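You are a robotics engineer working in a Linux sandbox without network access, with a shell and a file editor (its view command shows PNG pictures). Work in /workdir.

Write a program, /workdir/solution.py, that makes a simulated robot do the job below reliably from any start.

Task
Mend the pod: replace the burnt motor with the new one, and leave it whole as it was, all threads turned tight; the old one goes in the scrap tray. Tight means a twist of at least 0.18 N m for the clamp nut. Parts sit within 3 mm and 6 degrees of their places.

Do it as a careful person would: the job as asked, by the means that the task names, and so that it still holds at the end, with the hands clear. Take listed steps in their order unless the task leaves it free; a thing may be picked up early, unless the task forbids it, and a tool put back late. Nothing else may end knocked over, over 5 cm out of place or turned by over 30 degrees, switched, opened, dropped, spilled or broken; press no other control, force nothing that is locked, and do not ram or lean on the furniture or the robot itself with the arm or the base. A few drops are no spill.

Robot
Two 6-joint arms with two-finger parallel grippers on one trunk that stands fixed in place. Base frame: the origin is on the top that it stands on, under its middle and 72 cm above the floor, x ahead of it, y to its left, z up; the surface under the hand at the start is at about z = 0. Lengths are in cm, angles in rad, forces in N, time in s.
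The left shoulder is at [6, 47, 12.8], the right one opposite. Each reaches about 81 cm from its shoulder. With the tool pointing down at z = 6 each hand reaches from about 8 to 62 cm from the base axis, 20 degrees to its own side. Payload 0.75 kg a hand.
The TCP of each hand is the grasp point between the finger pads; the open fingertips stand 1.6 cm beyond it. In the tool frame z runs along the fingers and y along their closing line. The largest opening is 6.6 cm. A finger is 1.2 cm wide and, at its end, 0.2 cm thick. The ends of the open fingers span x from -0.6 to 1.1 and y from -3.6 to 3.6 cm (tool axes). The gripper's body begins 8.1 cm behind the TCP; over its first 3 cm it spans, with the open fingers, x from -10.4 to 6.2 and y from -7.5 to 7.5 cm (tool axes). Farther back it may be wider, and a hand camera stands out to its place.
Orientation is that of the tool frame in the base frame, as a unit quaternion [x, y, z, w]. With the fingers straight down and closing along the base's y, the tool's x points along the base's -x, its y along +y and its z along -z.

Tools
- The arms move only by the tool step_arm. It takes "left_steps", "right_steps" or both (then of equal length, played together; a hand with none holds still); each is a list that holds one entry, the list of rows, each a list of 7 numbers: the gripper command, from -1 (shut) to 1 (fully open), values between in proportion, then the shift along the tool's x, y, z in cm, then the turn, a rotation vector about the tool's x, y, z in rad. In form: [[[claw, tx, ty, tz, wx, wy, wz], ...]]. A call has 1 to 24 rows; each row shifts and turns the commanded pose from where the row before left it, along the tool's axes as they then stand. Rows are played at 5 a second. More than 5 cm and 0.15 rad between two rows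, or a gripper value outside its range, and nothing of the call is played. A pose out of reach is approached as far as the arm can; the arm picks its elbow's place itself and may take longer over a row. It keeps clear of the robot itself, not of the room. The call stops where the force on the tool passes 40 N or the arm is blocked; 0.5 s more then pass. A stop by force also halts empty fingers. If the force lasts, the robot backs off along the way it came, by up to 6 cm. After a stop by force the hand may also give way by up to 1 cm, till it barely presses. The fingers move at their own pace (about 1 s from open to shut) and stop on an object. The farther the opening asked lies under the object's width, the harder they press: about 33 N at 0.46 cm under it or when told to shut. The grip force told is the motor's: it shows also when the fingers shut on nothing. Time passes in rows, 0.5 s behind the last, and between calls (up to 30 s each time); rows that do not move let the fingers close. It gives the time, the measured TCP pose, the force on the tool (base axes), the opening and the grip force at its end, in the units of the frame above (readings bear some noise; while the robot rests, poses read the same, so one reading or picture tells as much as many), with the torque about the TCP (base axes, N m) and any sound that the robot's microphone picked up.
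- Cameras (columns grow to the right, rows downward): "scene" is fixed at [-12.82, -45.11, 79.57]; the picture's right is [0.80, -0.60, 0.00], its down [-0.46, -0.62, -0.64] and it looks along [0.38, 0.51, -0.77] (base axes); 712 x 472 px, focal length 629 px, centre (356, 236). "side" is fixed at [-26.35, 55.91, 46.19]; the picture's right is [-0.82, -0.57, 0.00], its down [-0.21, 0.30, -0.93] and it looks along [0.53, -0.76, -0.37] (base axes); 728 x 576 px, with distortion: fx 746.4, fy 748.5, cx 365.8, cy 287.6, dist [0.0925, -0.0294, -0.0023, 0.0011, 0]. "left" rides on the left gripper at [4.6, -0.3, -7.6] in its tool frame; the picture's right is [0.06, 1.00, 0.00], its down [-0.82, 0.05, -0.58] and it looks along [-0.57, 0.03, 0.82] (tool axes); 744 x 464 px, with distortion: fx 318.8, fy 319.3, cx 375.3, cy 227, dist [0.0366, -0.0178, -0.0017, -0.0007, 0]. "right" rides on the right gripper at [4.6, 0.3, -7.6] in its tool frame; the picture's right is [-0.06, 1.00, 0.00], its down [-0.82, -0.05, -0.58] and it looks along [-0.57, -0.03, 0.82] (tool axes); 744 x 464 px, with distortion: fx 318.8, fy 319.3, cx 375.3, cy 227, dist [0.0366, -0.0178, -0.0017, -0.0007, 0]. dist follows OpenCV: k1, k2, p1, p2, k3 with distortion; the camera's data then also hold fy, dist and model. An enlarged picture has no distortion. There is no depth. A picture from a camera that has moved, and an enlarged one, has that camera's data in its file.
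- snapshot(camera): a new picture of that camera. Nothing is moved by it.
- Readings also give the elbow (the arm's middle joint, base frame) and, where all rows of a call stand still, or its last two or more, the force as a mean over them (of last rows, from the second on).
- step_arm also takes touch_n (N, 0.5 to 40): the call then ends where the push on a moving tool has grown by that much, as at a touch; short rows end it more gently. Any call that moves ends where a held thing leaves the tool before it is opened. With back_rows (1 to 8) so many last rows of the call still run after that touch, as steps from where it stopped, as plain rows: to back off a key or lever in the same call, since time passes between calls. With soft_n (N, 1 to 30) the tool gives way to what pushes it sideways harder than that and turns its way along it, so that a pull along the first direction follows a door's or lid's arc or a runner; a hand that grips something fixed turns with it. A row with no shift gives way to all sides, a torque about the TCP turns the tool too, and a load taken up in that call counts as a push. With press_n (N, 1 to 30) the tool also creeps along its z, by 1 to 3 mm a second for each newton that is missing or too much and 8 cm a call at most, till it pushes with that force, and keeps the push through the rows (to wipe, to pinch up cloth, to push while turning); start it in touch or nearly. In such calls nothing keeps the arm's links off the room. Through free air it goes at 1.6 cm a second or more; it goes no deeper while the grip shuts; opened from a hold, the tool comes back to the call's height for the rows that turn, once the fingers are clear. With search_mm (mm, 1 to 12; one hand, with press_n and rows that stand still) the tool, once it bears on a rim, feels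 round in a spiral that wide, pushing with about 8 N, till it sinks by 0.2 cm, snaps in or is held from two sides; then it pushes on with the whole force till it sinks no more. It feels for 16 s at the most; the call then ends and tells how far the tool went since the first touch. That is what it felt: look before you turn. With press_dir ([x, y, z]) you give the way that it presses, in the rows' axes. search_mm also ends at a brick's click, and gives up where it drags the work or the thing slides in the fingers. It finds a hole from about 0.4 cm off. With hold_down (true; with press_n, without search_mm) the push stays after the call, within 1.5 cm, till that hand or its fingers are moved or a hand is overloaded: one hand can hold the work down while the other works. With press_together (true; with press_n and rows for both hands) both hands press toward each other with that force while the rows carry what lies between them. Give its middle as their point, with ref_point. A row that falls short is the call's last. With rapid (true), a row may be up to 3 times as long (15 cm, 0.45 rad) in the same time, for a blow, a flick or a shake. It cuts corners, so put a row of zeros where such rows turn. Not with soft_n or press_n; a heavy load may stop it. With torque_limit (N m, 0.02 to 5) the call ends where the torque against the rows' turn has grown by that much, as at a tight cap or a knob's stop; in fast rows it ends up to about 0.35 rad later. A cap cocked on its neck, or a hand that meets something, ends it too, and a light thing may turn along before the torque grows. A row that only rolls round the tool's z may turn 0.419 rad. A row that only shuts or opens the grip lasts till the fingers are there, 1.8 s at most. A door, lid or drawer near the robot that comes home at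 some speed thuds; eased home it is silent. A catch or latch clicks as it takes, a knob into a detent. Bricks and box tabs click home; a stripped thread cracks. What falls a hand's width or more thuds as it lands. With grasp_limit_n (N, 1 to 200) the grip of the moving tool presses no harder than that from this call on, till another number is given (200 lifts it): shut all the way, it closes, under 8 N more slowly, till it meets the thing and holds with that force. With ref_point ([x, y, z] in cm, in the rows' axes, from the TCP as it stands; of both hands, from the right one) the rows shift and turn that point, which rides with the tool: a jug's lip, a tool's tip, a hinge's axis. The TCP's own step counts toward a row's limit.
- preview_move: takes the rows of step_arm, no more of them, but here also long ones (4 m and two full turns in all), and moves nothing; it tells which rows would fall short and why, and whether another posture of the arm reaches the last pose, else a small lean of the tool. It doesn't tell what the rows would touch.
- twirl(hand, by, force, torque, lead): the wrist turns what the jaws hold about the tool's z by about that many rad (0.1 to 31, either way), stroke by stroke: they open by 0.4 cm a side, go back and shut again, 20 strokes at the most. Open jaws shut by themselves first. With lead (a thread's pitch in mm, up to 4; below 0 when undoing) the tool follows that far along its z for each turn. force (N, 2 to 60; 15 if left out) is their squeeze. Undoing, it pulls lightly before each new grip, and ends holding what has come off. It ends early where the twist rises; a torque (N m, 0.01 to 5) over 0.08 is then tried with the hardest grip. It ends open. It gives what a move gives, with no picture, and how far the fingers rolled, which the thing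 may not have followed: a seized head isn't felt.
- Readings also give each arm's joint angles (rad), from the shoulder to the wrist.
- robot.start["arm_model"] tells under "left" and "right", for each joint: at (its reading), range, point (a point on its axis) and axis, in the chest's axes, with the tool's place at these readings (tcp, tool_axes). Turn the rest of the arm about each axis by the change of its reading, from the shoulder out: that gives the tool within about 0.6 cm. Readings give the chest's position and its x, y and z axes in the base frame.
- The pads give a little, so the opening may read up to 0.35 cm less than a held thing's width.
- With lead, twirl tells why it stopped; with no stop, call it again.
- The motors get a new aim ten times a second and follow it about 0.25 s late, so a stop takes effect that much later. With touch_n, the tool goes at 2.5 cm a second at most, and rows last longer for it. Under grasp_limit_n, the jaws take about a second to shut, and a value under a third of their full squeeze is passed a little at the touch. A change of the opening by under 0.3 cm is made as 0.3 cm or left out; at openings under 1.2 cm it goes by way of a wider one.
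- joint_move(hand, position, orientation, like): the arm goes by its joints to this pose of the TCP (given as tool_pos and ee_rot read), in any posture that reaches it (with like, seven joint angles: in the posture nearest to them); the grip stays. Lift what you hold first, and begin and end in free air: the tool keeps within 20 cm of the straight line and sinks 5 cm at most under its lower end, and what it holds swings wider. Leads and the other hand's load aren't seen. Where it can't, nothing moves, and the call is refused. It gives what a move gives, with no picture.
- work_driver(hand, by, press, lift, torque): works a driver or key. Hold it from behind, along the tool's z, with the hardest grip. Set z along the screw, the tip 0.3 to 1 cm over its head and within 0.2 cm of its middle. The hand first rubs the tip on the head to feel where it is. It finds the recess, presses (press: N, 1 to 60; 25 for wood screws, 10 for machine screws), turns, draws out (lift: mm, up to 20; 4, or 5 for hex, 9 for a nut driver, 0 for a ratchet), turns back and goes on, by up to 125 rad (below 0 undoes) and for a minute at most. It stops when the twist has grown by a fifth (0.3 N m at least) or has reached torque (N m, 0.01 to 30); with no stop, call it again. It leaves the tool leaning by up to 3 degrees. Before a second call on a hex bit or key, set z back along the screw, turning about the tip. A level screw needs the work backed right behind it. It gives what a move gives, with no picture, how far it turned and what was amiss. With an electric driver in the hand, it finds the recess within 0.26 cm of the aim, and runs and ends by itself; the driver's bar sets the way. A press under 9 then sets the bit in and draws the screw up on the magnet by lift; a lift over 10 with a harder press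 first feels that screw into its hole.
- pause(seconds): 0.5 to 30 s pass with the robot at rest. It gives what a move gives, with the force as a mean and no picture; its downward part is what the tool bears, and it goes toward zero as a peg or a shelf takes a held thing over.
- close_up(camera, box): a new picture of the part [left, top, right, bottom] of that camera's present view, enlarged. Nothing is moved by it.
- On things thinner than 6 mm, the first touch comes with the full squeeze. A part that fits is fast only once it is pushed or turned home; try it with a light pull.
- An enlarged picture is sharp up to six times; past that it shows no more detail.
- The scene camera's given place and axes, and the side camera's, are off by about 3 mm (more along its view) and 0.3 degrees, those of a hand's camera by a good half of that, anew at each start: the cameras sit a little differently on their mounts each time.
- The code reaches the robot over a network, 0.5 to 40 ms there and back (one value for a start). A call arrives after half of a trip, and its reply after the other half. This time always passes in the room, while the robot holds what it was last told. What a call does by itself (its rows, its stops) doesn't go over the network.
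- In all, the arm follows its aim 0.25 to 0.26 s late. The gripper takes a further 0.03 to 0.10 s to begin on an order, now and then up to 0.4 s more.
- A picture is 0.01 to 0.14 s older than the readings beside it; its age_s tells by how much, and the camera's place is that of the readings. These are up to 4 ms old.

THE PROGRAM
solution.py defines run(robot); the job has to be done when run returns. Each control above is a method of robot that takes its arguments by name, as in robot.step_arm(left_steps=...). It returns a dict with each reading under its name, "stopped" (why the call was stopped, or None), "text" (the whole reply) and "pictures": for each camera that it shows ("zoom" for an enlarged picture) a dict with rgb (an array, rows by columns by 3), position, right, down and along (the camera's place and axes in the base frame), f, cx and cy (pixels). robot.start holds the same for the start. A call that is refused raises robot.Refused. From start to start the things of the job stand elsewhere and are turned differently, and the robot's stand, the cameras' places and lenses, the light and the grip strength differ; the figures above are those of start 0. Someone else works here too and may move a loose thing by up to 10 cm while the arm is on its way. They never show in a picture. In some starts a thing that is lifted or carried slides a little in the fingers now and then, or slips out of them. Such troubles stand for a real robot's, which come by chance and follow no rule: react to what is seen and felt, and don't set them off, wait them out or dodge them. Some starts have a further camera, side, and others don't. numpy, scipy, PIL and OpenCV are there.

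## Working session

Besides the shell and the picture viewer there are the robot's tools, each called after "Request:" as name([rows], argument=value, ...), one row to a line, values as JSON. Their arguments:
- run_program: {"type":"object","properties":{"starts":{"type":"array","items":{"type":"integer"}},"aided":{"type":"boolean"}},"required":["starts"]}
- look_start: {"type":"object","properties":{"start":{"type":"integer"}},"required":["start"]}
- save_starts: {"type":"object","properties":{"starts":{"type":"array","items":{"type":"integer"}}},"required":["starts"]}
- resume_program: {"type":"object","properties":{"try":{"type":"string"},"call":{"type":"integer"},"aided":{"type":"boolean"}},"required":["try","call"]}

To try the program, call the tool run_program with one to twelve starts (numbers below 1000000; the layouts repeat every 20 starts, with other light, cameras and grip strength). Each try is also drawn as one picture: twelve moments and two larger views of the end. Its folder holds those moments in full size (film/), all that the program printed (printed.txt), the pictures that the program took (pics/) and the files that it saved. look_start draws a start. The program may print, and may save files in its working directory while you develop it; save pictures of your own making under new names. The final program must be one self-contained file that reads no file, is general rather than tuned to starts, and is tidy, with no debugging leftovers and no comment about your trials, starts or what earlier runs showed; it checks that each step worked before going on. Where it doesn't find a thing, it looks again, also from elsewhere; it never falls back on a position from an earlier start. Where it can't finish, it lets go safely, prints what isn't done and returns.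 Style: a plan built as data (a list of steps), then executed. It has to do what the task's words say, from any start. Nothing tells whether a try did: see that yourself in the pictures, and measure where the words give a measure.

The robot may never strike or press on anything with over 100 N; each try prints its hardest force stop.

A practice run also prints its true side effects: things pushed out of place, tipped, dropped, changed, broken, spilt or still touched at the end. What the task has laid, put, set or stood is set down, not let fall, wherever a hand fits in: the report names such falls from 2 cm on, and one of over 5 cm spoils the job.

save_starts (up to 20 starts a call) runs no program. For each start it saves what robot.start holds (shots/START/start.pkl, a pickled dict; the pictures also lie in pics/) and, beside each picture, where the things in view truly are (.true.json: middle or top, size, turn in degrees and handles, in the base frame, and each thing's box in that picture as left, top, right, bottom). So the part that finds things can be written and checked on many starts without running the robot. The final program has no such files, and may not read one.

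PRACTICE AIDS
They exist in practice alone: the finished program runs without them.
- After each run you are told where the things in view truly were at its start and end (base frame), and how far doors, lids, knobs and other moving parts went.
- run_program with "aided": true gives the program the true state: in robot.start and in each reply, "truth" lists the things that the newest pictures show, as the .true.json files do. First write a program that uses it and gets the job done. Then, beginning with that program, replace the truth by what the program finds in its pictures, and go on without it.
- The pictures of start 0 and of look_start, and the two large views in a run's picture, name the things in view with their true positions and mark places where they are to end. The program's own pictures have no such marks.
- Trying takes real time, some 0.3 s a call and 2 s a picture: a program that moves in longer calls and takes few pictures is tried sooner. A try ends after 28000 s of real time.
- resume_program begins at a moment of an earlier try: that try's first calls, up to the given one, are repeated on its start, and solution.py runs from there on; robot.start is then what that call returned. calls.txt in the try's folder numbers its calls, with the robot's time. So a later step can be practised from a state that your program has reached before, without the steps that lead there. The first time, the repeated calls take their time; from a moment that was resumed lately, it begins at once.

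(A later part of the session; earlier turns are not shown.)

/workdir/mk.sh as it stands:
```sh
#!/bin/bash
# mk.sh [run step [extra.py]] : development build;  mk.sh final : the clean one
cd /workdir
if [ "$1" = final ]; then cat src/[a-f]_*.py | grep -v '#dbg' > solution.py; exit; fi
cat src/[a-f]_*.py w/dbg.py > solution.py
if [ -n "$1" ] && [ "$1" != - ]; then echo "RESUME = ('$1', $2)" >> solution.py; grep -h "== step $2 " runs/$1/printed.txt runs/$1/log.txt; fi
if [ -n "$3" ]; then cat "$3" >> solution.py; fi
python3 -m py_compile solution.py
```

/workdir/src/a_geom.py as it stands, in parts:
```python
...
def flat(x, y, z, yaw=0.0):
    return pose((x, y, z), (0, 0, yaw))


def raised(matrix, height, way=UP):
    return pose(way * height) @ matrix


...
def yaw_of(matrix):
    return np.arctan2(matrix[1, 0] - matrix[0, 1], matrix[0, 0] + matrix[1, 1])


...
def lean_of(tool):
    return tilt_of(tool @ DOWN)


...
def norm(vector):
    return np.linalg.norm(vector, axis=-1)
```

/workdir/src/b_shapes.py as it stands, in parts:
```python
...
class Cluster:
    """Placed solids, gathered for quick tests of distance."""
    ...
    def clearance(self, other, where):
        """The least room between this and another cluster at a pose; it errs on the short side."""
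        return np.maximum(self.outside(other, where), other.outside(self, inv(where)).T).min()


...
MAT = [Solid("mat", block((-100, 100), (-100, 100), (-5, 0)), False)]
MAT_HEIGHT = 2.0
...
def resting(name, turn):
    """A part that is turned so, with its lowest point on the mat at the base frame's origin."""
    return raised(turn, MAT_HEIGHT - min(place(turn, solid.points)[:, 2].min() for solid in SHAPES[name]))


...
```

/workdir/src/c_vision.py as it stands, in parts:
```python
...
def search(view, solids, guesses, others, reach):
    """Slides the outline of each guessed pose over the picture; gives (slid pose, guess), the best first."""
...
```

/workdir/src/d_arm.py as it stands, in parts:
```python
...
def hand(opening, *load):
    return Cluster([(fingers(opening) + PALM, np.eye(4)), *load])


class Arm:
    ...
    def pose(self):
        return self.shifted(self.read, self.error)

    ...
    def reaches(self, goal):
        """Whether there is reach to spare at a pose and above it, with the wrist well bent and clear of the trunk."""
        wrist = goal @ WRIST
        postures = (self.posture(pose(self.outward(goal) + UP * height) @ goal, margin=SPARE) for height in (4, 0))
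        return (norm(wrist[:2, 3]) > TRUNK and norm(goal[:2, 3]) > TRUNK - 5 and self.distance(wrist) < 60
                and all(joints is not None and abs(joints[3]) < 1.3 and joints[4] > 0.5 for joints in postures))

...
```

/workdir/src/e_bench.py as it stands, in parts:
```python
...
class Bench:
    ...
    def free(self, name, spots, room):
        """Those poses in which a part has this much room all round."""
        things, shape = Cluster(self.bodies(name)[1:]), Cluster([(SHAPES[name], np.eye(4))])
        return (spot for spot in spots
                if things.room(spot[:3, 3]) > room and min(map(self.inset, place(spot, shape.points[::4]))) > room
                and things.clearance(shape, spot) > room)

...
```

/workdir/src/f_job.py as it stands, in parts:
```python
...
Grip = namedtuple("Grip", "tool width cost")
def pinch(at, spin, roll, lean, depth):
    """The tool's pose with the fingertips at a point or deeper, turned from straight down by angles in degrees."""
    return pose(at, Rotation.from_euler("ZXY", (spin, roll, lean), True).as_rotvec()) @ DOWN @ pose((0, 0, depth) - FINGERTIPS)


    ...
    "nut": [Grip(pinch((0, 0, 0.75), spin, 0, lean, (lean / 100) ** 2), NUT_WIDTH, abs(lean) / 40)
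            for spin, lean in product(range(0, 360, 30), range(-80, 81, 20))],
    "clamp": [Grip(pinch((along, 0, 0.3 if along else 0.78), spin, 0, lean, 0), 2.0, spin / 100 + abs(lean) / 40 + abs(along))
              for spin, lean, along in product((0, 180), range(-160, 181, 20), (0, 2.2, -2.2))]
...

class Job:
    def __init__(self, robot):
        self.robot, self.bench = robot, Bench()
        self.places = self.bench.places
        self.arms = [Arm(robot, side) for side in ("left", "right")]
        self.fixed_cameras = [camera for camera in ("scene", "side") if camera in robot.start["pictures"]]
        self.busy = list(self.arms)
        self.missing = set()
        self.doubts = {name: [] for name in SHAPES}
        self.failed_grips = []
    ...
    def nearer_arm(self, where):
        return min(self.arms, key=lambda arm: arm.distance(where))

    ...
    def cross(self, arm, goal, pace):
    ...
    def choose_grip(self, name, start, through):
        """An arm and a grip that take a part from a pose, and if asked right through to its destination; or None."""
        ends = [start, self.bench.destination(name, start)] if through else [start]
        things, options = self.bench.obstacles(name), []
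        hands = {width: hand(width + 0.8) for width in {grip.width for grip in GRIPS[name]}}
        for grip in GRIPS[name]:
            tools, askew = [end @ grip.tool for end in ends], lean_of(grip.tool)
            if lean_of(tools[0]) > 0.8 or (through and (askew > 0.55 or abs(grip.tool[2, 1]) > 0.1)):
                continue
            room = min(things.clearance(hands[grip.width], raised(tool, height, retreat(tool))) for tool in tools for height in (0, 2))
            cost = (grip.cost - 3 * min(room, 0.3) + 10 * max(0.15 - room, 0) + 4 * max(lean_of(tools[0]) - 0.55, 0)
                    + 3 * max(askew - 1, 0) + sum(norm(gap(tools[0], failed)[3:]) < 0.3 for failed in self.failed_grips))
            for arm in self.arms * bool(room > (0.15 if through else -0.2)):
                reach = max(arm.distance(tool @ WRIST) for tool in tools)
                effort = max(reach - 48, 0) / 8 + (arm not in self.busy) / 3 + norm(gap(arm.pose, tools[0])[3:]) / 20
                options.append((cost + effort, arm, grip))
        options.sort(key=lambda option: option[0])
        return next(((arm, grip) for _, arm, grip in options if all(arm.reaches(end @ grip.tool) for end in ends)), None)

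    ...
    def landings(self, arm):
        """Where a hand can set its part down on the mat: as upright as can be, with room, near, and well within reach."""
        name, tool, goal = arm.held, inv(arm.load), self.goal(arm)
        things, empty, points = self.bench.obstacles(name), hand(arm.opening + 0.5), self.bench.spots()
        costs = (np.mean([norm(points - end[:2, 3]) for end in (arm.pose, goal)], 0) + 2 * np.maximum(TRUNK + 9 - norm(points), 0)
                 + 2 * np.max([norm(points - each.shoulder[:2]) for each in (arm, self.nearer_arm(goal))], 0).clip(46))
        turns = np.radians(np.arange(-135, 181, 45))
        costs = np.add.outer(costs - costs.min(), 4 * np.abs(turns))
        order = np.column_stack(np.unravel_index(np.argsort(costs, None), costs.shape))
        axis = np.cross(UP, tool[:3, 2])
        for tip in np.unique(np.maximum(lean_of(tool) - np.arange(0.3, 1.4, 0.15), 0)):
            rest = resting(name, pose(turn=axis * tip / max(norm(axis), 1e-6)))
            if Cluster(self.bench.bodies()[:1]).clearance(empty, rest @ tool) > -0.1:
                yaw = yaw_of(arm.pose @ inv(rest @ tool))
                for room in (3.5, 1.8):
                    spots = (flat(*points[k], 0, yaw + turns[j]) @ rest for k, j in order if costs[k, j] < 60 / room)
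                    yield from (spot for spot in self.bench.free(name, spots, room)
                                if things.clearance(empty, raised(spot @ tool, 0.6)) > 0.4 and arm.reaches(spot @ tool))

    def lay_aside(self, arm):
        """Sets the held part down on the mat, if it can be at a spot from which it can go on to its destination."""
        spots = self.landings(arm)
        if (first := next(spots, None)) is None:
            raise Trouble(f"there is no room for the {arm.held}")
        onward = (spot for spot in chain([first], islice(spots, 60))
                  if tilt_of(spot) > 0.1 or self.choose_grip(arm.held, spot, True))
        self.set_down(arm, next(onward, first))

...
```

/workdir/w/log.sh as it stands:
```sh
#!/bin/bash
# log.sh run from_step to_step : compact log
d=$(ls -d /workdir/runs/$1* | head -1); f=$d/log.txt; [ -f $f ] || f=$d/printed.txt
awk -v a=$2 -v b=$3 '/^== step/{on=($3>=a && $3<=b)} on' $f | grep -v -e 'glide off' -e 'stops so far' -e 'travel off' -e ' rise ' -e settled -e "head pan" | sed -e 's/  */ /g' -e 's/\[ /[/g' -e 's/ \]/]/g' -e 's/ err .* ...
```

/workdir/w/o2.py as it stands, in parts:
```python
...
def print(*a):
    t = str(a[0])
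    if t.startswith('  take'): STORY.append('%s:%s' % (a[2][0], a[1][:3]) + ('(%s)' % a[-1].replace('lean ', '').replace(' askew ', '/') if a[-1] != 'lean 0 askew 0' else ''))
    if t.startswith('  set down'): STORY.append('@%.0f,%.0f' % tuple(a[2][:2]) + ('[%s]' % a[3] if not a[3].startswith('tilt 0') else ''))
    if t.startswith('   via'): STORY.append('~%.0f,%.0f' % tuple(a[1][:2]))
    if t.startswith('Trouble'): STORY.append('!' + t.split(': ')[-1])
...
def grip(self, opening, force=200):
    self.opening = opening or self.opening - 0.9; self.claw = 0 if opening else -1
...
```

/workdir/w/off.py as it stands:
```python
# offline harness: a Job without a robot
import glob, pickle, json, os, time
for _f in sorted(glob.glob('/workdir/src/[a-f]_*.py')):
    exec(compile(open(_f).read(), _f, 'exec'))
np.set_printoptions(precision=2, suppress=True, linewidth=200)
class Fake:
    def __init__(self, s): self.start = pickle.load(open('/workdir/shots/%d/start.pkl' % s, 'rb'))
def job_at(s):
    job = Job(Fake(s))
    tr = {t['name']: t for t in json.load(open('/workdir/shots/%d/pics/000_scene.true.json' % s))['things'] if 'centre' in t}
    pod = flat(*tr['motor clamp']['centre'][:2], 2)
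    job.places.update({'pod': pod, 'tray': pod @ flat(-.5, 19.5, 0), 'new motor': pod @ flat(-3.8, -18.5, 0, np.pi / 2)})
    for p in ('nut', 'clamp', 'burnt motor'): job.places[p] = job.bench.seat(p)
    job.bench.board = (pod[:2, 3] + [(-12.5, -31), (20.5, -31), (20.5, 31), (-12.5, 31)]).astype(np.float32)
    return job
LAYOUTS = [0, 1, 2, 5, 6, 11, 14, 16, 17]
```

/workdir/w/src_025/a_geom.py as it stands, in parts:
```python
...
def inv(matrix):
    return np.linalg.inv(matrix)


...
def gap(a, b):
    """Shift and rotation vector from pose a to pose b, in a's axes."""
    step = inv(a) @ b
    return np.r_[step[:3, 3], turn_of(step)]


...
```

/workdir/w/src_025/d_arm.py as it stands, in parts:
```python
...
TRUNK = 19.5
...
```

```bash
cd /workdir && python3 - <<'EOF'
def sub(path, a, b):
    s = open(path).read(); assert a in s, (path, a); open(path, 'w').write(s.replace(a, b))
f = 'src/f_job.py'
sub(f, '''            for spin, lean in product(range(0, 360, 30), range(-80, 81, 20))],
''', '''            for spin, lean in product(range(0, 360, 15), range(-80, 81, 20))]
    + [Grip(pinch((0, 0, 0.75), spin, roll, 0, 0.5), 1.5, 3) for spin, roll in product(range(0, 360, 15), (90, -90))],
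''')
sub(f, '''class Job:
''', '''def rests(name, tool, opening):
    """How a part in this grip can be put on the mat: upright, or else tipped as little as the hand allows."""
    mat, empty, axis = Cluster([(MAT, flat(0, 0, MAT_HEIGHT))]), hand(opening), np.cross(UP, tool[:3, 2])
    for tip in np.unique(np.maximum(lean_of(tool) - np.arange(0.3, 1.4, 0.15), 0)):
        rest = resting(name, pose(turn=axis * tip / max(norm(axis), 1e-6)))
        if mat.clearance(empty, rest @ tool) > -0.1:
            yield rest


class Job:
''')
s = open(f).read()
i, j = s.index('            cost = (grip.cost - 3'), s.index('            for arm in self.arms * bool')
s = s[:i] + '''            tip = 0 if askew < 0.55 else next(map(tilt_of, rests(name, grip.tool, grip.width + 0.4)), np.pi)
            cost = (grip.cost - 3 * min(room, 0.3) + 10 * max(0.15 - room, 0) + 4 * max(lean_of(tools[0]) - 0.55, 0)
                    + 4 * tip + sum(norm(gap(tools[0], failed)[3:]) < 0.3 for failed in self.failed_grips))
''' + s[j:]
i, j = s.index('        costs = (np.mean([norm(points'), s.index('    def lay_aside(')
s = s[:i] + '''        reaches = np.array([norm(points - each.shoulder[:2]) for each in (arm, self.nearer_arm(goal))])
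        costs = (np.mean([norm(points - end[:2, 3]) for end in (arm.pose, goal)], 0)
                 + 2 * np.maximum(TRUNK + 9 - norm(points), 0) + 2 * np.abs(reaches - 41).max(0).clip(5))
        turns = np.radians(np.arange(-135, 181, 45))
        costs = np.add.outer(costs - costs.min(), 4 * np.abs(turns))
        order = np.column_stack(np.unravel_index(np.argsort(costs, None), costs.shape))
        for rest, room in product(rests(name, tool, arm.opening + 0.5), (3.5, 1.8)):
            yaw = yaw_of(arm.pose @ inv(rest @ tool))
            spots = (flat(*points[k], 0, yaw + turns[j]) @ rest for k, j in order if costs[k, j] < 60 / room)
            yield from (spot for spot in self.bench.free(name, spots, room)
                        if things.clearance(empty, raised(spot @ tool, 0.6)) > 0.4 and arm.reaches(spot @ tool))

''' + s[j:]
open(f, 'w').write(s)
EOF
export OMP_NUM_THREADS=1; (timeout 550 python3 w/o2.py 5 9 fall > w/o2a.txt 2>&1 &) ; timeout 550 python3 w/o2.py 0 5 fall > w/o2b.txt 2>&1; sleep 25; cat w/o2a.txt w/o2b.txt | grep -c ' OK '; head -9 w/o2b.txt; cat w/o2a.txt w/o2b.txt | grep -e FAIL -e '!' | sed -e 's/@.*@-0,20//' | cut -c1-330
```

```text
76
0 0 OK [23.7 -6. ] @10,-6 r:cla @5,-13 r:bur(30/30) @-0,20 r:new(10/10) r:cla r:nut top 11.0 2s
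1 0 OK [33.7 -6. ] @7,-12 r:cla @8,-18 ~13,-3 r:bur(30/30) ~-9,-1 @-0,20 r:new(10/10) r:cla ~11,-6 r:nut top 11.0 2s
2 0 OK [23.7 -1. ] @8,-8 r:cla @6,-14 l:bur @-0,20 r:new(10/10) r:cla r:nut top 11.0 2s
5 0 OK [28.7  4. ] @11,12 ~12,0 l:cla @11,17 l:bur ~-9,-5 @-0,20 r:new(20/20) l:cla l:nut ~13,0 top 12.4 2s
6 0 OK [28.7  9. ] @13,10 ~12,-3 l:cla @11,14 l:bur(10/10) @-0,20 r:new(30/30) l:cla l:nut ~13,-3 top 12.3 2s
11 0 OK [28.7 -1. ] @7,-12 r:cla @8,-18 ~13,-3 l:bur ~-9,-5 @-0,20 r:new(10/10) r:cla ~11,-6 r:nut(20/20) top 11.0 2s
14 0 OK [23.7  4. ] @12,10 ~12,-3 l:cla @12,16 l:bur @-0,20 r:new(20/20) l:cla l:nut ~13,-3 top 12.3 2s
16 0 OK [28.7 -6. ] @9,-8 r:cla @7,-14 r:bur(30/30) @-0,20 r:new(10/10) r:cla r:nut top 11.0 1s
17 0 OK [33.7 -1. ] @3,-13 ~11,-6 r:cla @8,-19 ~10,-8 l:bur ~-9,-1 @-0,20 r:new(20/20) r:cla ~10,-8 r:nut(20/20) ~12,-3 top 11.0 2s
0 5 FAIL [23.7 -6. ]  <new -2,-26 t81> r:new(41/40) @11,-20[tilt 6 lean 34] r:new(10/10) <cla 12,-17 t180> r:cla(20/160) @5,-13[tilt 91 lean 69] r:cla(40/140) @14,-18[tilt 88 lean 52] r:cla(40/140) @3,-13[tilt 88 lean 52] r:cla(40/140) @14,-18[tilt 88 lean 52] r:cla(40/140) @3,-13[tilt 88 lean 52] !no hand can bring the clamp to
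14 5 FAIL [23.7  4. ]  <new -8,-27 t64> r:new(24/40) @9,-4[tilt 6 lean 34] r:new(10/10) <cla 17,22 t61> !no hand can get at the clamp !no hand can get at the clamp !no hand can get at the clamp !no hand can get at the clamp !no hand can get at the clamp !no hand can get at the clamp !no hand can get at the clamp !no hand can get
6 6 FAIL [28.7  9. ]  <new -3,-27 t133> r:new(43/90) @-0,-16[tilt 38 lean 52] r:new(27/20) @-0,-14 r:new(20/20) <cla 14,17 t180> l:cla(20/160) @9,14[tilt 91 lean 69] l:cla(40/140) @12,20[tilt 88 lean 52] l:cla(40/140) @12,20[tilt 88 lean 52] l:cla(40/140) @12,20[tilt 88 lean 52] l:cla(40/140) @12,20[tilt 88 lean 52] !no hand can
2 3 FAIL [23.7 -1. ]  <new -3,-27 t90> !no hand can get at the new motor !no hand can get at the new motor !no hand can get at the new motor !no hand can get at the new motor !no hand can get at the new motor !no hand can get at the new motor !no hand can get at the new motor !no hand can get at the new motor <cla 4,-24 t0> <nut
6 4 FAIL [28.7  9. ]  <new 0,-17 t180> r:new(20/160) @1,-14[tilt 117 lean 43] r:new(26/90) @-0,-13[tilt 38 lean 52] l:new(27/20) @-8,5 ~-7,-8 l:new <cla 10,22 t180> l:cla(40/140) @10,20[tilt 88 lean 52] l:cla(20/160) @10,18[tilt 108 lean 52] l:cla(20/160) @13,28[tilt 91 lean 69] l:cla(40/140) @11,23[tilt 88 lean 52] l:cla(40/140
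```

```bash
cd /workdir && ./mk.sh
```

```text
(no output)
```

Request:
run_program(starts=[114,102,103,120,121,125,126,131,137,138], aided=true)

```text
start 114: the program ran to its end; ended at 685 s after 548 calls; force stops 0; side effects: none; picture: runs/026_start114/film.png
truly, at the start (base frame, cm): new motor middle [19.9, -14.5, 3.1], turned 0.0 degrees; motor clamp middle [23.7, 4.0, 6.3], turned -90.0 degrees; clamp nut middle [26.5, 4.0, 6.9], turned -90.0 degrees; burnt motor middle [23.7, 3.4, 4.5], turned -90.0 degrees; scrap tray top [23.2, 23.5, 2.4], turned -90.0 degrees; scrap tray middle [23.2, 23.5, 3.2], turned -90.0 degrees; drive pod base middle [25.7, 4.1, 5.4], turned -90.0 degrees; teal work board middle [27.7, 4.0, 1.5], turned -90.0 degrees; pod leaflet middle [54.4, 4.0, 13.3], turned -90.0 degrees
truly, at the end (base frame, cm): new motor middle [23.7, 3.5, 4.5], turned -90.0 degrees; motor clamp middle [23.7, 4.0, 6.3], turned -90.0 degrees; clamp nut middle [26.5, 4.0, 6.9], turned -179.0 degrees; burnt motor middle [23.2, 23.8, 3.5], turned -91.0 degrees; scrap tray top [23.2, 23.5, 2.4], turned -90.0 degrees; scrap tray middle [23.2, 23.5, 3.2], turned -90.0 degrees; drive pod base middle [25.7, 4.2, 5.4], turned -90.0 degrees; teal work board middle [27.7, 4.0, 1.5], turned -90.0 degrees; pod leaflet middle [54.4, 4.0, 13.3], turned -90.0 degrees
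Done.

start 102: the program ran to its end; ended at 650 s after 490 calls; force stops 0; side effects: none; picture: runs/026_start102/film.png
truly, at the start (base frame, cm): new motor middle [19.9, -19.5, 3.1], turned 0.0 degrees; motor clamp middle [23.7, -1.0, 6.3], turned -90.0 degrees; clamp nut middle [26.5, -1.0, 6.9], turned -90.0 degrees; burnt motor middle [23.7, -1.6, 4.5], turned -90.0 degrees; scrap tray top [23.2, 18.5, 2.4], turned -90.0 degrees; scrap tray middle [23.2, 18.5, 3.2], turned -90.0 degrees; drive pod base middle [25.7, -0.9, 5.4], turned -90.0 degrees; teal work board middle [27.7, -1.0, 1.5], turned -90.0 degrees; pod leaflet middle [54.4, -1.0, 13.3], turned -90.0 degrees
truly, at the end (base frame, cm): new motor middle [23.8, -1.5, 4.5], turned -90.0 degrees; motor clamp middle [23.7, -1.0, 6.3], turned -90.0 degrees; clamp nut middle [26.6, -1.0, 6.9], turned -114.0 degrees; burnt motor middle [23.3, 18.5, 3.5], turned -89.0 degrees; scrap tray top [23.2, 18.5, 2.4], turned -90.0 degrees; scrap tray middle [23.2, 18.5, 3.2], turned -90.0 degrees; drive pod base middle [25.8, -0.8, 5.4], turned -90.0 degrees; teal work board middle [27.7, -1.0, 1.5], turned -90.0 degrees; pod leaflet middle [54.4, -1.0, 13.3], turned -90.0 degrees
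Trouble: fit the new motor: the new motor isn't seen where it should be
Done.

start 103: the program ran to its end; ended at 645 s after 506 calls; force stops 0; side effects: none; picture: runs/026_start103/film.png
truly, at the start (base frame, cm): new motor middle [19.9, -19.5, 3.1], turned 0.0 degrees; motor clamp middle [23.7, -1.0, 6.3], turned -90.0 degrees; clamp nut middle [26.5, -1.0, 6.9], turned -90.0 degrees; burnt motor middle [23.7, -1.6, 4.5], turned -90.0 degrees; scrap tray top [23.2, 18.5, 2.4], turned -90.0 degrees; scrap tray middle [23.2, 18.5, 3.2], turned -90.0 degrees; drive pod base middle [25.7, -0.9, 5.4], turned -90.0 degrees; teal work board middle [27.7, -1.0, 1.5], turned -90.0 degrees; pod leaflet middle [54.4, -1.0, 13.3], turned -90.0 degrees
truly, at the end (base frame, cm): new motor middle [23.7, -1.6, 4.5], turned -90.0 degrees; motor clamp middle [23.7, -1.1, 6.3], turned -90.0 degrees; clamp nut middle [26.5, -1.0, 6.9], turned -154.0 degrees; burnt motor middle [23.2, 18.5, 3.5], turned -90.0 degrees; scrap tray top [23.2, 18.5, 2.4], turned -90.0 degrees; scrap tray middle [23.2, 18.5, 3.2], turned -90.0 degrees; drive pod base middle [25.7, -0.9, 5.4], turned -90.0 degrees; teal work board middle [27.7, -1.0, 1.5], turned -90.0 degrees; pod leaflet middle [54.4, -1.0, 13.3], turned -90.0 degrees
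Done.

start 120: the program ran to its end; ended at 619 s after 481 calls; force stops 0; side effects: none; picture: runs/026_start120/film.png
truly, at the start (base frame, cm): new motor middle [19.9, -24.5, 3.1], turned 0.0 degrees; motor clamp middle [23.7, -6.0, 6.3], turned -90.0 degrees; clamp nut middle [26.5, -6.0, 6.9], turned -90.0 degrees; burnt motor middle [23.7, -6.6, 4.5], turned -90.0 degrees; scrap tray top [23.2, 13.5, 2.4], turned -90.0 degrees; drive pod base middle [25.7, -5.9, 5.4], turned -90.0 degrees; scrap tray middle [23.2, 13.5, 3.2], turned -90.0 degrees; teal work board middle [27.7, -6.0, 1.5], turned -90.0 degrees; pod leaflet middle [54.4, -6.0, 13.3], turned -90.0 degrees
truly, at the end (base frame, cm): new motor middle [23.7, -6.6, 4.5], turned -90.0 degrees; motor clamp middle [23.7, -6.1, 6.3], turned -91.0 degrees; clamp nut middle [26.5, -6.0, 6.9], turned -143.0 degrees; burnt motor middle [23.3, 13.5, 3.5], turned -89.0 degrees; scrap tray top [23.2, 13.5, 2.4], turned -90.0 degrees; scrap tray middle [23.2, 13.5, 3.2], turned -90.0 degrees; drive pod base middle [25.7, -5.9, 5.4], turned -90.0 degrees; teal work board middle [27.7, -6.0, 1.5], turned -90.0 degrees; pod leaflet middle [54.4, -6.0, 13.3], turned -90.0 degrees
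Done.

start 121: the program ran to its end; ended at 628 s after 500 calls; force stops 0; side effects: none; picture: runs/026_start121/film.png
truly, at the start (base frame, cm): new motor middle [29.9, -24.5, 3.1], turned 0.0 degrees; motor clamp middle [33.7, -6.0, 6.3], turned -90.0 degrees; clamp nut middle [36.5, -6.0, 6.9], turned -90.0 degrees; burnt motor middle [33.7, -6.6, 4.5], turned -90.0 degrees; scrap tray top [33.2, 13.5, 2.4], turned -90.0 degrees; scrap tray middle [33.2, 13.5, 3.2], turned -90.0 degrees; drive pod base middle [35.7, -5.9, 5.4], turned -90.0 degrees; teal work board middle [37.7, -6.0, 1.5], turned -90.0 degrees; pod leaflet middle [64.7, -6.3, 13.3], turned -90.0 degrees
truly, at the end (base frame, cm): new motor middle [33.8, -6.5, 4.5], turned -90.0 degrees; motor clamp middle [33.7, -6.0, 6.3], turned -90.0 degrees; clamp nut middle [36.5, -6.0, 6.9], turned -131.0 degrees; burnt motor middle [33.1, 13.8, 3.5], turned -90.0 degrees; scrap tray top [33.2, 13.5, 2.4], turned -90.0 degrees; scrap tray middle [33.2, 13.5, 3.2], turned -90.0 degrees; drive pod base middle [35.7, -5.8, 5.4], turned -90.0 degrees; teal work board middle [37.7, -6.0, 1.5], turned -90.0 degrees
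Done.

start 125: the program ran to its end; ended at 712 s after 570 calls; force stops 0; side effects: none; picture: runs/026_start125/film.png
truly, at the start (base frame, cm): new motor middle [24.9, -14.5, 3.1], turned 0.0 degrees; motor clamp middle [28.7, 4.0, 6.3], turned -90.0 degrees; clamp nut middle [31.5, 4.0, 6.9], turned -90.0 degrees; burnt motor middle [28.7, 3.4, 4.5], turned -90.0 degrees; scrap tray top [28.2, 23.5, 2.4], turned -90.0 degrees; drive pod base middle [30.7, 4.2, 5.4], turned -90.0 degrees; scrap tray middle [28.2, 23.5, 3.2], turned -90.0 degrees; teal work board middle [32.7, 4.0, 1.5], turned -90.0 degrees; pod leaflet middle [59.4, 4.0, 13.3], turned -90.0 degrees
truly, at the end (base frame, cm): new motor middle [28.7, 3.4, 4.5], turned -90.0 degrees; motor clamp middle [28.7, 4.0, 6.3], turned -90.0 degrees; clamp nut middle [31.5, 4.0, 6.9], turned -114.0 degrees; burnt motor middle [28.3, 23.4, 3.5], turned -90.0 degrees; scrap tray top [28.2, 23.5, 2.4], turned -90.0 degrees; scrap tray middle [28.2, 23.5, 3.2], turned -90.0 degrees; drive pod base middle [30.7, 4.1, 5.4], turned -91.0 degrees; teal work board middle [32.7, 4.0, 1.5], turned -90.0 degrees; pod leaflet middle [59.4, 4.0, 13.3], turned -90.0 degrees
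Done.

start 126: the program ran to its end; ended at 702 s after 549 calls; force stops 0; side effects: none; picture: runs/026_start126/film.png
truly, at the start (base frame, cm): new motor middle [24.9, -9.5, 3.1], turned 0.0 degrees; motor clamp middle [28.7, 9.0, 6.3], turned -90.0 degrees; clamp nut middle [31.5, 9.0, 6.9], turned -90.0 degrees; burnt motor middle [28.7, 8.4, 4.5], turned -90.0 degrees; scrap tray top [28.2, 28.5, 2.4], turned -90.0 degrees; drive pod base middle [30.7, 9.2, 5.4], turned -90.0 degrees; teal work board middle [32.7, 9.0, 1.5], turned -90.0 degrees; scrap tray middle [28.2, 28.5, 3.2], turned -90.0 degrees; pod leaflet middle [59.4, 9.0, 13.3], turned -90.0 degrees
truly, at the end (base frame, cm): new motor middle [28.7, 8.5, 4.5], turned -90.0 degrees; motor clamp middle [28.7, 9.0, 6.3], turned -90.0 degrees; clamp nut middle [31.5, 9.0, 6.9], turned -98.0 degrees; burnt motor middle [28.3, 28.5, 3.5], turned -88.0 degrees; scrap tray top [28.2, 28.5, 2.4], turned -90.0 degrees; scrap tray middle [28.2, 28.5, 3.2], turned -90.0 degrees; drive pod base middle [30.7, 9.2, 5.4], turned -90.0 degrees; teal work board middle [32.7, 9.0, 1.5], turned -90.0 degrees; pod leaflet middle [59.4, 9.0, 13.3], turned -90.0 degrees
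Done.

start 131: the program ran to its end; ended at 780 s after 637 calls; force stops 0; side effects: none; picture: runs/026_start131/film.png
truly, at the start (base frame, cm): new motor middle [24.9, -19.5, 3.1], turned 0.0 degrees; motor clamp middle [28.7, -1.0, 6.3], turned -90.0 degrees; clamp nut middle [31.5, -1.0, 6.9], turned -90.0 degrees; burnt motor middle [28.7, -1.6, 4.5], turned -90.0 degrees; scrap tray top [28.2, 18.5, 2.4], turned -90.0 degrees; drive pod base middle [30.7, -0.8, 5.4], turned -90.0 degrees; scrap tray middle [28.2, 18.5, 3.2], turned -90.0 degrees; teal work board middle [32.7, -1.0, 1.5], turned -90.0 degrees; pod leaflet middle [59.4, -1.0, 13.3], turned -90.0 degrees
truly, at the end (base frame, cm): new motor middle [28.7, -1.6, 4.5], turned -91.0 degrees; motor clamp middle [28.7, -1.0, 6.3], turned -91.0 degrees; clamp nut middle [31.5, -1.0, 6.9], turned -143.0 degrees; burnt motor middle [28.3, 18.4, 3.5], turned -91.0 degrees; scrap tray top [28.2, 18.5, 2.4], turned -90.0 degrees; scrap tray middle [28.2, 18.5, 3.2], turned -90.0 degrees; drive pod base middle [30.7, -0.9, 5.4], turned -90.0 degrees; teal work board middle [32.7, -1.0, 1.5], turned -90.0 degrees
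Trouble: fit the new motor: the new motor left the fingers
Done.

start 137: the program ran to its end; ended at 839 s after 718 calls; force stops 0; side effects: none; picture: runs/026_start137/film.png
truly, at the start (base frame, cm): new motor middle [29.9, -19.5, 3.1], turned 0.0 degrees; motor clamp middle [33.7, -1.0, 6.3], turned -90.0 degrees; clamp nut middle [36.5, -1.0, 6.9], turned -90.0 degrees; burnt motor middle [33.7, -1.6, 4.5], turned -90.0 degrees; scrap tray top [33.2, 18.5, 2.4], turned -90.0 degrees; scrap tray middle [33.2, 18.5, 3.2], turned -90.0 degrees; drive pod base middle [35.7, -0.8, 5.4], turned -90.0 degrees; teal work board middle [37.7, -1.0, 1.5], turned -90.0 degrees; pod leaflet middle [64.4, -1.0, 13.3], turned -90.0 degrees
truly, at the end (base frame, cm): new motor middle [33.7, -1.6, 4.5], turned -91.0 degrees; motor clamp middle [33.6, -1.0, 6.3], turned -91.0 degrees; clamp nut middle [36.5, -1.0, 6.9], turned -137.0 degrees; burnt motor middle [33.3, 18.8, 3.5], turned -90.0 degrees; scrap tray top [33.2, 18.5, 2.4], turned -90.0 degrees; scrap tray middle [33.2, 18.5, 3.2], turned -90.0 degrees; drive pod base middle [35.7, -0.8, 5.4], turned -91.0 degrees; teal work board middle [37.7, -1.0, 1.5], turned -90.0 degrees
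Trouble: unscrew the clamp nut: the nut doesn't turn
Trouble: lay the burnt motor in the scrap tray: the left hand is held down
Trouble: tighten the clamp nut: the nut isn't tight
Done.

start 138: the program ran to its end; ended at 781 s after 622 calls; force stops 0; side effects: none; picture: runs/026_start138/film.png
truly, at the start (base frame, cm): new motor middle [29.9, -19.5, 3.1], turned 0.0 degrees; motor clamp middle [33.7, -1.0, 6.3], turned -90.0 degrees; clamp nut middle [36.5, -1.0, 6.9], turned -90.0 degrees; burnt motor middle [33.7, -1.6, 4.5], turned -90.0 degrees; scrap tray top [33.2, 18.5, 2.4], turned -90.0 degrees; scrap tray middle [33.2, 18.5, 3.2], turned -90.0 degrees; drive pod base middle [35.7, -0.8, 5.4], turned -90.0 degrees; teal work board middle [37.7, -1.0, 1.5], turned -90.0 degrees; pod leaflet middle [64.4, -1.0, 13.3], turned -90.0 degrees
truly, at the end (base frame, cm): new motor middle [33.7, -1.6, 4.5], turned -91.0 degrees; motor clamp middle [33.8, -1.0, 6.3], turned -91.0 degrees; clamp nut middle [36.5, -1.0, 6.9], turned -163.0 degrees; burnt motor middle [33.2, 18.4, 3.5], turned -89.0 degrees; scrap tray top [33.2, 18.5, 2.4], turned -90.0 degrees; scrap tray middle [33.2, 18.5, 3.2], turned -90.0 degrees; drive pod base middle [35.7, -0.9, 5.4], turned -90.0 degrees; teal work board middle [37.7, -1.0, 1.5], turned -90.0 degrees
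Trouble: lay the burnt motor in the scrap tray: the left hand is held down
Done.
```

```bash
cd /workdir && for r in runs/026_*; do echo $r $(grep friction $r/log.txt | sed -e 's/.* \([-0-9.]*\) *\]/f=\1/'); grep '   tight' $r/log.txt | python3 -c "
import sys,re
o=[]
for l in sys.stdin:
    b=re.findall(r'\[([^\]]*)\]',l); q=float(l.split()[1]); y=re.search(r'yaw (\S+)',l).group(1)
    o.append('%.2f:%s(%s)'%(q,b[1].split()[2],y[:-2]))
print('  ',' '.join(o if len(o)<22 else o[:6]+['...%d'%len(o)]+o[-14:]))"; done
```

```text
runs/026_start102 f=0.02
   -2.52:0.2(-19) -2.50:0.23(-20) -2.48:0.3(-21) -2.47:0.37(-22) -2.45:0.31(-23) -2.43:0.29(-23) -2.41:0.34(-23) -2.38:0.3(-24) -2.36:0.29(-24) -2.34:0.23(-24)
runs/026_start103 f=-0.02
   -2.50:0.13(-54) -2.48:0.16(-55) -2.45:0.2(-56) -2.44:0.15(-56) -2.42:0.14(-56) -2.39:0.15(-57) -2.38:0.14(-57) -2.36:0.14(-57) -2.34:0.23(-57) -2.32:0.22(-58) -2.30:0.24(-59) -2.29:0.2(-59) -2.26:0.26(-60) -2.25:0.26(-61) -2.22:0.29(-62) -2.21:0.29(-62) -2.19:0.32(-63) -2.17:0.3(-63) -2.15:0.36(-64)
runs/026_start114 f=0.01
   -2.52:0.25(-84) -2.50:0.22(-85) -2.48:0.26(-85) -2.46:0.31(-86) -2.44:0.3(-88) -2.43:0.34(-88) -2.40:0.34(-89) -2.39:0.38(-89)
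runs/026_start120 f=-0.01
   -2.50:0.17(-41) -2.48:0.19(-42) -2.46:0.17(-43) -2.45:0.2(-44) -2.43:0.21(-45) -2.41:0.22(-47) ...24 -2.31:0.26(-50) -2.29:0.26(-50) -2.27:0.22(-51) -2.25:0.24(-51) -2.22:0.24(-51) -2.20:0.23(-51) -2.18:0.16(-51) -2.16:0.2(-51) -2.15:0.19(-51) -2.13:0.27(-52) -2.11:0.27(-52) -2.09:0.3(-52) -2.07:0.33(-52) -2.05:0.35(-53)
runs/026_start121 f=0.02
   -2.52:0.21(-36) -2.50:0.29(-36) -2.49:0.33(-37) -2.46:0.32(-39) -2.45:0.32(-39) -2.43:0.36(-40) -2.41:0.41(-41)
runs/026_start125 f=-0.02
   -2.53:0.16(-17) -2.52:0.24(-18) -2.50:0.22(-19) -2.47:0.24(-20) -2.46:0.32(-20) -2.44:0.25(-21) -2.42:0.23(-22) -2.40:0.33(-22) -2.38:0.3(-23) -2.36:0.33(-24)
runs/026_start126 f=0.01
   -2.52:0.2(-4) -2.50:0.28(-5) -2.48:0.27(-5) -2.46:0.23(-5) -2.44:0.23(-5) -2.42:0.22(-6) -2.40:0.17(-6) -2.37:0.13(-6) -2.36:0.15(-6) -2.34:0.2(-6) -2.32:0.16(-6) -2.30:0.23(-6) -2.28:0.14(-7) -2.26:0.25(-7) -2.25:0.27(-7) -2.22:0.27(-7) -2.21:0.36(-8) -2.19:0.32(-8)
runs/026_start131 f=
   -2.52:0.12(-42) -2.50:0.15(-43) -2.48:0.17(-44) -2.45:0.21(-46) -2.44:0.22(-46) -2.42:0.19(-47) -2.40:0.19(-47) -2.38:0.21(-47) -2.35:0.22(-47) -2.34:0.2(-48) -2.32:0.12(-48) -2.30:0.17(-48) -2.28:0.26(-48) -2.26:0.28(-48) -2.24:0.27(-49) -2.22:0.28(-50) -2.20:0.33(-51) -2.19:0.28(-51) -2.17:0.29(-52) -2.15:0.37(-53)
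runs/026_start137 f=0.04 f=-0.02
   -2.50:0.05(0) -2.40:0.02(-6) -2.30:0.05(-12) -2.20:0.03(-17) -2.10:0.02(-23) -2.00:0.04(-29) ...90 -0.58:0.17(-39) -0.56:0.17(-40) -0.54:0.18(-40) -0.52:0.21(-41) -0.50:0.22(-41) -0.48:0.24(-42) -0.46:0.21(-43) -0.45:0.29(-43) -0.42:0.25(-44) -0.40:0.28(-45) -0.38:0.28(-46) -0.36:0.32(-46) -0.35:0.32(-46) -0.33:0.37(-47)
runs/026_start138 f=0.02
   -2.50:0.14(-63) -2.48:0.15(-64) -2.46:0.24(-65) -2.44:0.25(-66) -2.42:0.24(-67) -2.40:0.24(-68) -2.38:0.25(-68) -2.36:0.25(-69) -2.34:0.26(-70) -2.33:0.29(-70) -2.30:0.32(-71) -2.29:0.34(-72) -2.27:0.29(-72) -2.25:0.37(-73)
```

```bash
cd /workdir && w/log.sh 026_start137 1 1 150 | head -40; grep -B14 -A3 "held down" runs/026_start137/log.txt | cut -c1-200; grep -B8 -A3 "held down" runs/026_start138/log.txt | cut -c1-200
```

```text
== step 1 unscrew the clamp nut (call 16, 11 s, real 30 s)
 look p19 r 0.96/189 tcp [2.83 -0.15 9.03] yaw 55 w 3.38
 look p23 r 0.83/271 tcp [2.73 -0.06 7.36] yaw -111 w 3.38
 sight nut 0.90/57 pod [2.76 -0.03 4.11] [-0.25 0.17 0.01] | true [2.8 0. 4.9] yaw 0.0 tilt 0
 [37 step_arm] ['stopped in row 5 (right hand): the held thing left the tool; the commanded pose is now the measured one']
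Trouble: unscrew the clamp nut: the nut doesn't turn
 look p46 r 0.84/257 tcp [2.59 0.28 8.36] yaw -37 w 3.38
 look p52 r 0.82/269 tcp [2.67 -0.05 7.88] yaw -111 w 3.38
 sight nut 0.80/48 pod [2.76 -0.03 4.09] [-0.28 0.05 0.03] | true [2.8 0. 4.9] yaw -3.0 tilt 0
 stroke [-0.01 -0. 0.06] [0.1 0. 3.9] [-0.24 0.06 -0.04] 2.45
 look p60 r 0.82/274 tcp [2.77 0.01 6.74] yaw -111 w 3.46
 sight nut 0.82/51 pod [2.76 -0.05 4.17] [-0.15 0.05 -0.01] | true [2.8 0. 5.] yaw -31.0 tilt 0
 stroke [-0.04 -0.01 0.11] [-1.5 -5. 1.7] [0.07 -0.12 -0.04] 2.48
 look p67 r 0.83/272 tcp [2.76 -0.02 6.92] yaw -110 w 3.46
 sight nut 0.87/54 pod [2.76 -0.05 4.26] [-0.2 0.08 -0.01] | true [2.8 0. 5.1] yaw -59.0 tilt 0
 stroke [-0.06 -0. 0.09] [-2. -3.8 2.] [0.08 -0.16 -0.04] 2.48
 look p72 r 0.83/272 tcp [2.78 -0. 6.91] yaw -111 w 3.46
 sight nut 0.85/52 pod [2.77 -0.04 4.38] [-0.19 0.11 -0.01] | true [2.8 0. 5.2] yaw -86.0 tilt 0
 stroke [0. -0. 0.07] [-1.1 -3.1 3.9] [0.11 -0.01 -0.02] 2.45
 look p77 r 0.83/273 tcp [2.74 -0. 7.] yaw -111 w 3.46
 sight nut 0.84/53 pod [2.78 -0.02 4.5] [-0.19 0.1 -0.02] | true [2.8 0. 5.3] yaw 245.0 tilt 0
 stroke [-0.03 -0.04 0.17] [-1.5 -1.7 5.1] [-0.01 -0.03 -0.03] 2.52
 look p82 r 0.83/272 tcp [2.8 -0. 6.92] yaw -111 w 3.42
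 sight nut 0.85/53 pod [2.77 -0.02 4.58] [-0.24 0.12 0.04] | true [2.8 0. 5.4] yaw 217.0 tilt 0
 stroke [-0.05 -0. 0.01] [-3.5 -6. -0.2] [0.12 -0.07 -0.03] 2.48
 look p87 r 0.82/275 tcp [2.81 0.07 6.99] yaw -111 w 3.49
 sight nut 0.86/51 pod [2.78 -0.03 4.66] [-0.13 -0.06 -0.03] | true [2.8 0. 5.5] yaw 189.0 tilt 0
 stroke [0.12 0.04 -0.05] [1.8 3.8 5.4] [-0.01 0.09 -0.01] 2.48
 look p92 r 0.81/274 tcp [2.79 -0.03 6.72] yaw -111 w 3.49
 sight nut 0.90/54 pod [2.81 -0.02 4.75] [-0.07 0.22 0.03] | true [2.9 0. 5.5] yaw 161.0 tilt 0
 stroke [0.12 -0. 0.66] [4.7 7.1 0.1] [-0.12 0.03 -0.02] 2.48
 look p102 r 0.73/231 tcp [2.81 -0.05 8.44] yaw -140 w 2.48
 look p103 r 0.72/228 tcp [2.81 -0.05 8.45] yaw -140 w 2.48
 sight nut 0.98/44 pod [2.77 -0.05 5.61] [0.73 0.91 0.72] | true [2.9 0. 6.4] yaw 132.0 tilt 0
 look p106 r 0.95/171 tcp [2.82 -0.03 9.17] yaw 55 w 2.48
 sight nut 0.89/48 pod [2.91 0.02 6.36] [2.66 1.54 -164.82] | true [3. 0. 7.2] yaw -34.0 tilt 0
      glide off [0.07 0.01 1.42] behind -0.18 lag [-0.52 18.88  0.    3.    6.    3.  ] [-1.4  1.9  0.9]
      glide off [-0.02 -0.06  1.35] behind 0.00 lag [-0.51 20.44  2.25 -1.09  2.9   1.44] [ 0.2 -0.5  2.3]
      glide off [ 0.01 -0.07  1.08] behind -0.02 lag [-0.51 22.   -0.5  -2.59  6.3   0.87] [ 0.8 -0.9  1.9]
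      glide off [-0.   -0.07  0.84] behind -0.01 lag [-0.51 22.56  1.75 -2.7   8.17  0.31] [ 0.8 -1.4  1.9]
      glide off [-0.03  0.06  0.5 ] behind -0.10 lag [ 1.49 20.13  1.   -3.08  4.91 -6.25] [ 0.1 -0.2  1.5]
      glide off [-0.01  0.03  0.33] behind -0.02 lag [ 1.49 20.69  2.25 -2.01  1.51 -4.82] [ 0.7 -0.2  1.4]
      glide off [ 0.02 -0.02  0.13] behind 0.03 lag [ 1.49 20.25  4.5  -1.14 -0.2  -3.38] [ 0.2 -0.5  1.8]
      glide off [0.05 0.01 0.01] behind 0.04 lag [ 1.49 21.09  4.18 -0.69  1.32 -2.64] [-1.   0.4  1.1]
   settled [0.05 0.01 0.01]
      glide off [ 0.01 -0.01 -0.22] behind 0.00 lag [ 1.49 21.09 -4.   -3.    1.   -3.  ] [-1.9  2.5  3.6]
      glide off [ 0.02 -0.01 -0.21] behind 0.21 lag [ 1.49 17.85 -6.66 -3.83  6.8  -4.32] [-2.1  3.4  0.8]
      glide off [ 0.01  0.01 -0.2 ] behind 0.41 lag [ 1.49 14.75 -9.19 -3.62 11.34 -4.58] [-0.8  1.2 -0.9]
      glide off [-0.    0.03 -0.2 ] behind 0.61 lag [  1.48  11.78 -11.61  -4.38  14.64  -5.79] [-0.6  0.5 -0.3]
      glide off [-0.05  0.15 -0.18] behind 0.79 lag [  1.48   8.8  -12.05  -3.14  10.97  -5.  ] [-1.3  2.9 -0.9]
Trouble: lay the burnt motor in the scrap tray: the left hand is held down
      glide off [ 0.   -0.02 -0.09] behind -0.01 lag [ 1.48  6.05 -6.   -3.    3.   -3.  ] [ 1.8 -0.9  0.5]
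      glide off [ 0.01 -0.02 -0.08] behind 0.07 lag [ 1.48  4.74 -7.12 -3.32  5.4  -3.52] [-1.4  1.3 -0.5]
      glide off [ 0.01 -0.03 -0.07] behind 0.14 lag [ 1.48  3.56 -7.13 -3.6   7.56 -4.  ] [-0.8  0.5 -2. ]
   via [-9.12 -4.48  3.18]
      glide off [ 0.04 -0.06 -1.42] behind -0.08 lag [ 1.3  18.89 10.   -0.27 -4.    3.  ] [-4.9  9.8  0. ]
      glide off [ 0.03 -0.05 -1.26] behind 0.01 lag [ 1.29 17.37  9.75  1.84 -2.56  3.19] [-5.3  8.4 -2.6]
      glide off [-0.02 -0.01 -1.26] behind 0.26 lag [ 1.28 17.84 -1.5  -0.17  5.21 -2.62] [-0.9  1.2 -0.1]
      glide off [-0.04 -0.04 -1.27] behind 0.52 lag [  1.27  18.32 -10.75  -2.18  13.98  -3.42] [-0.7  3.3 -0.8]
      glide off [-0.07  0.   -1.25] behind 0.75 lag [  2.27  18.79 -18.    -2.2   18.74  -5.23] [-1.5  3.5 -3. ]
      glide off [-0.06 -0.01 -0.87] behind 0.62 lag [  2.26  17.27 -11.25  -3.57  12.62  -5.04] [-4.1  6.9 -3.1]
      glide off [-0.1   0.01 -0.82] behind 0.82 lag [  2.25  17.74 -19.5   -5.58  18.39  -4.85] [-3.   3.9 -3.9]
Trouble: lay the burnt motor in the scrap tray: the left hand is held down
   via [-9.13 -4.48  3.18]
      glide off [ 0.05  0.03 -1.51] behind 0.01 lag [ 2.28 24.74 -6.    0.46  3.   -2.  ] [-0.1  0.9  1.1]
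      glide off [ 0.12 -0.04 -1.2 ] behind -0.05 lag [ 2.28 22.9  -0.59  0.44  1.43 -3.82] [-5.4  8.8 -2.1]
```

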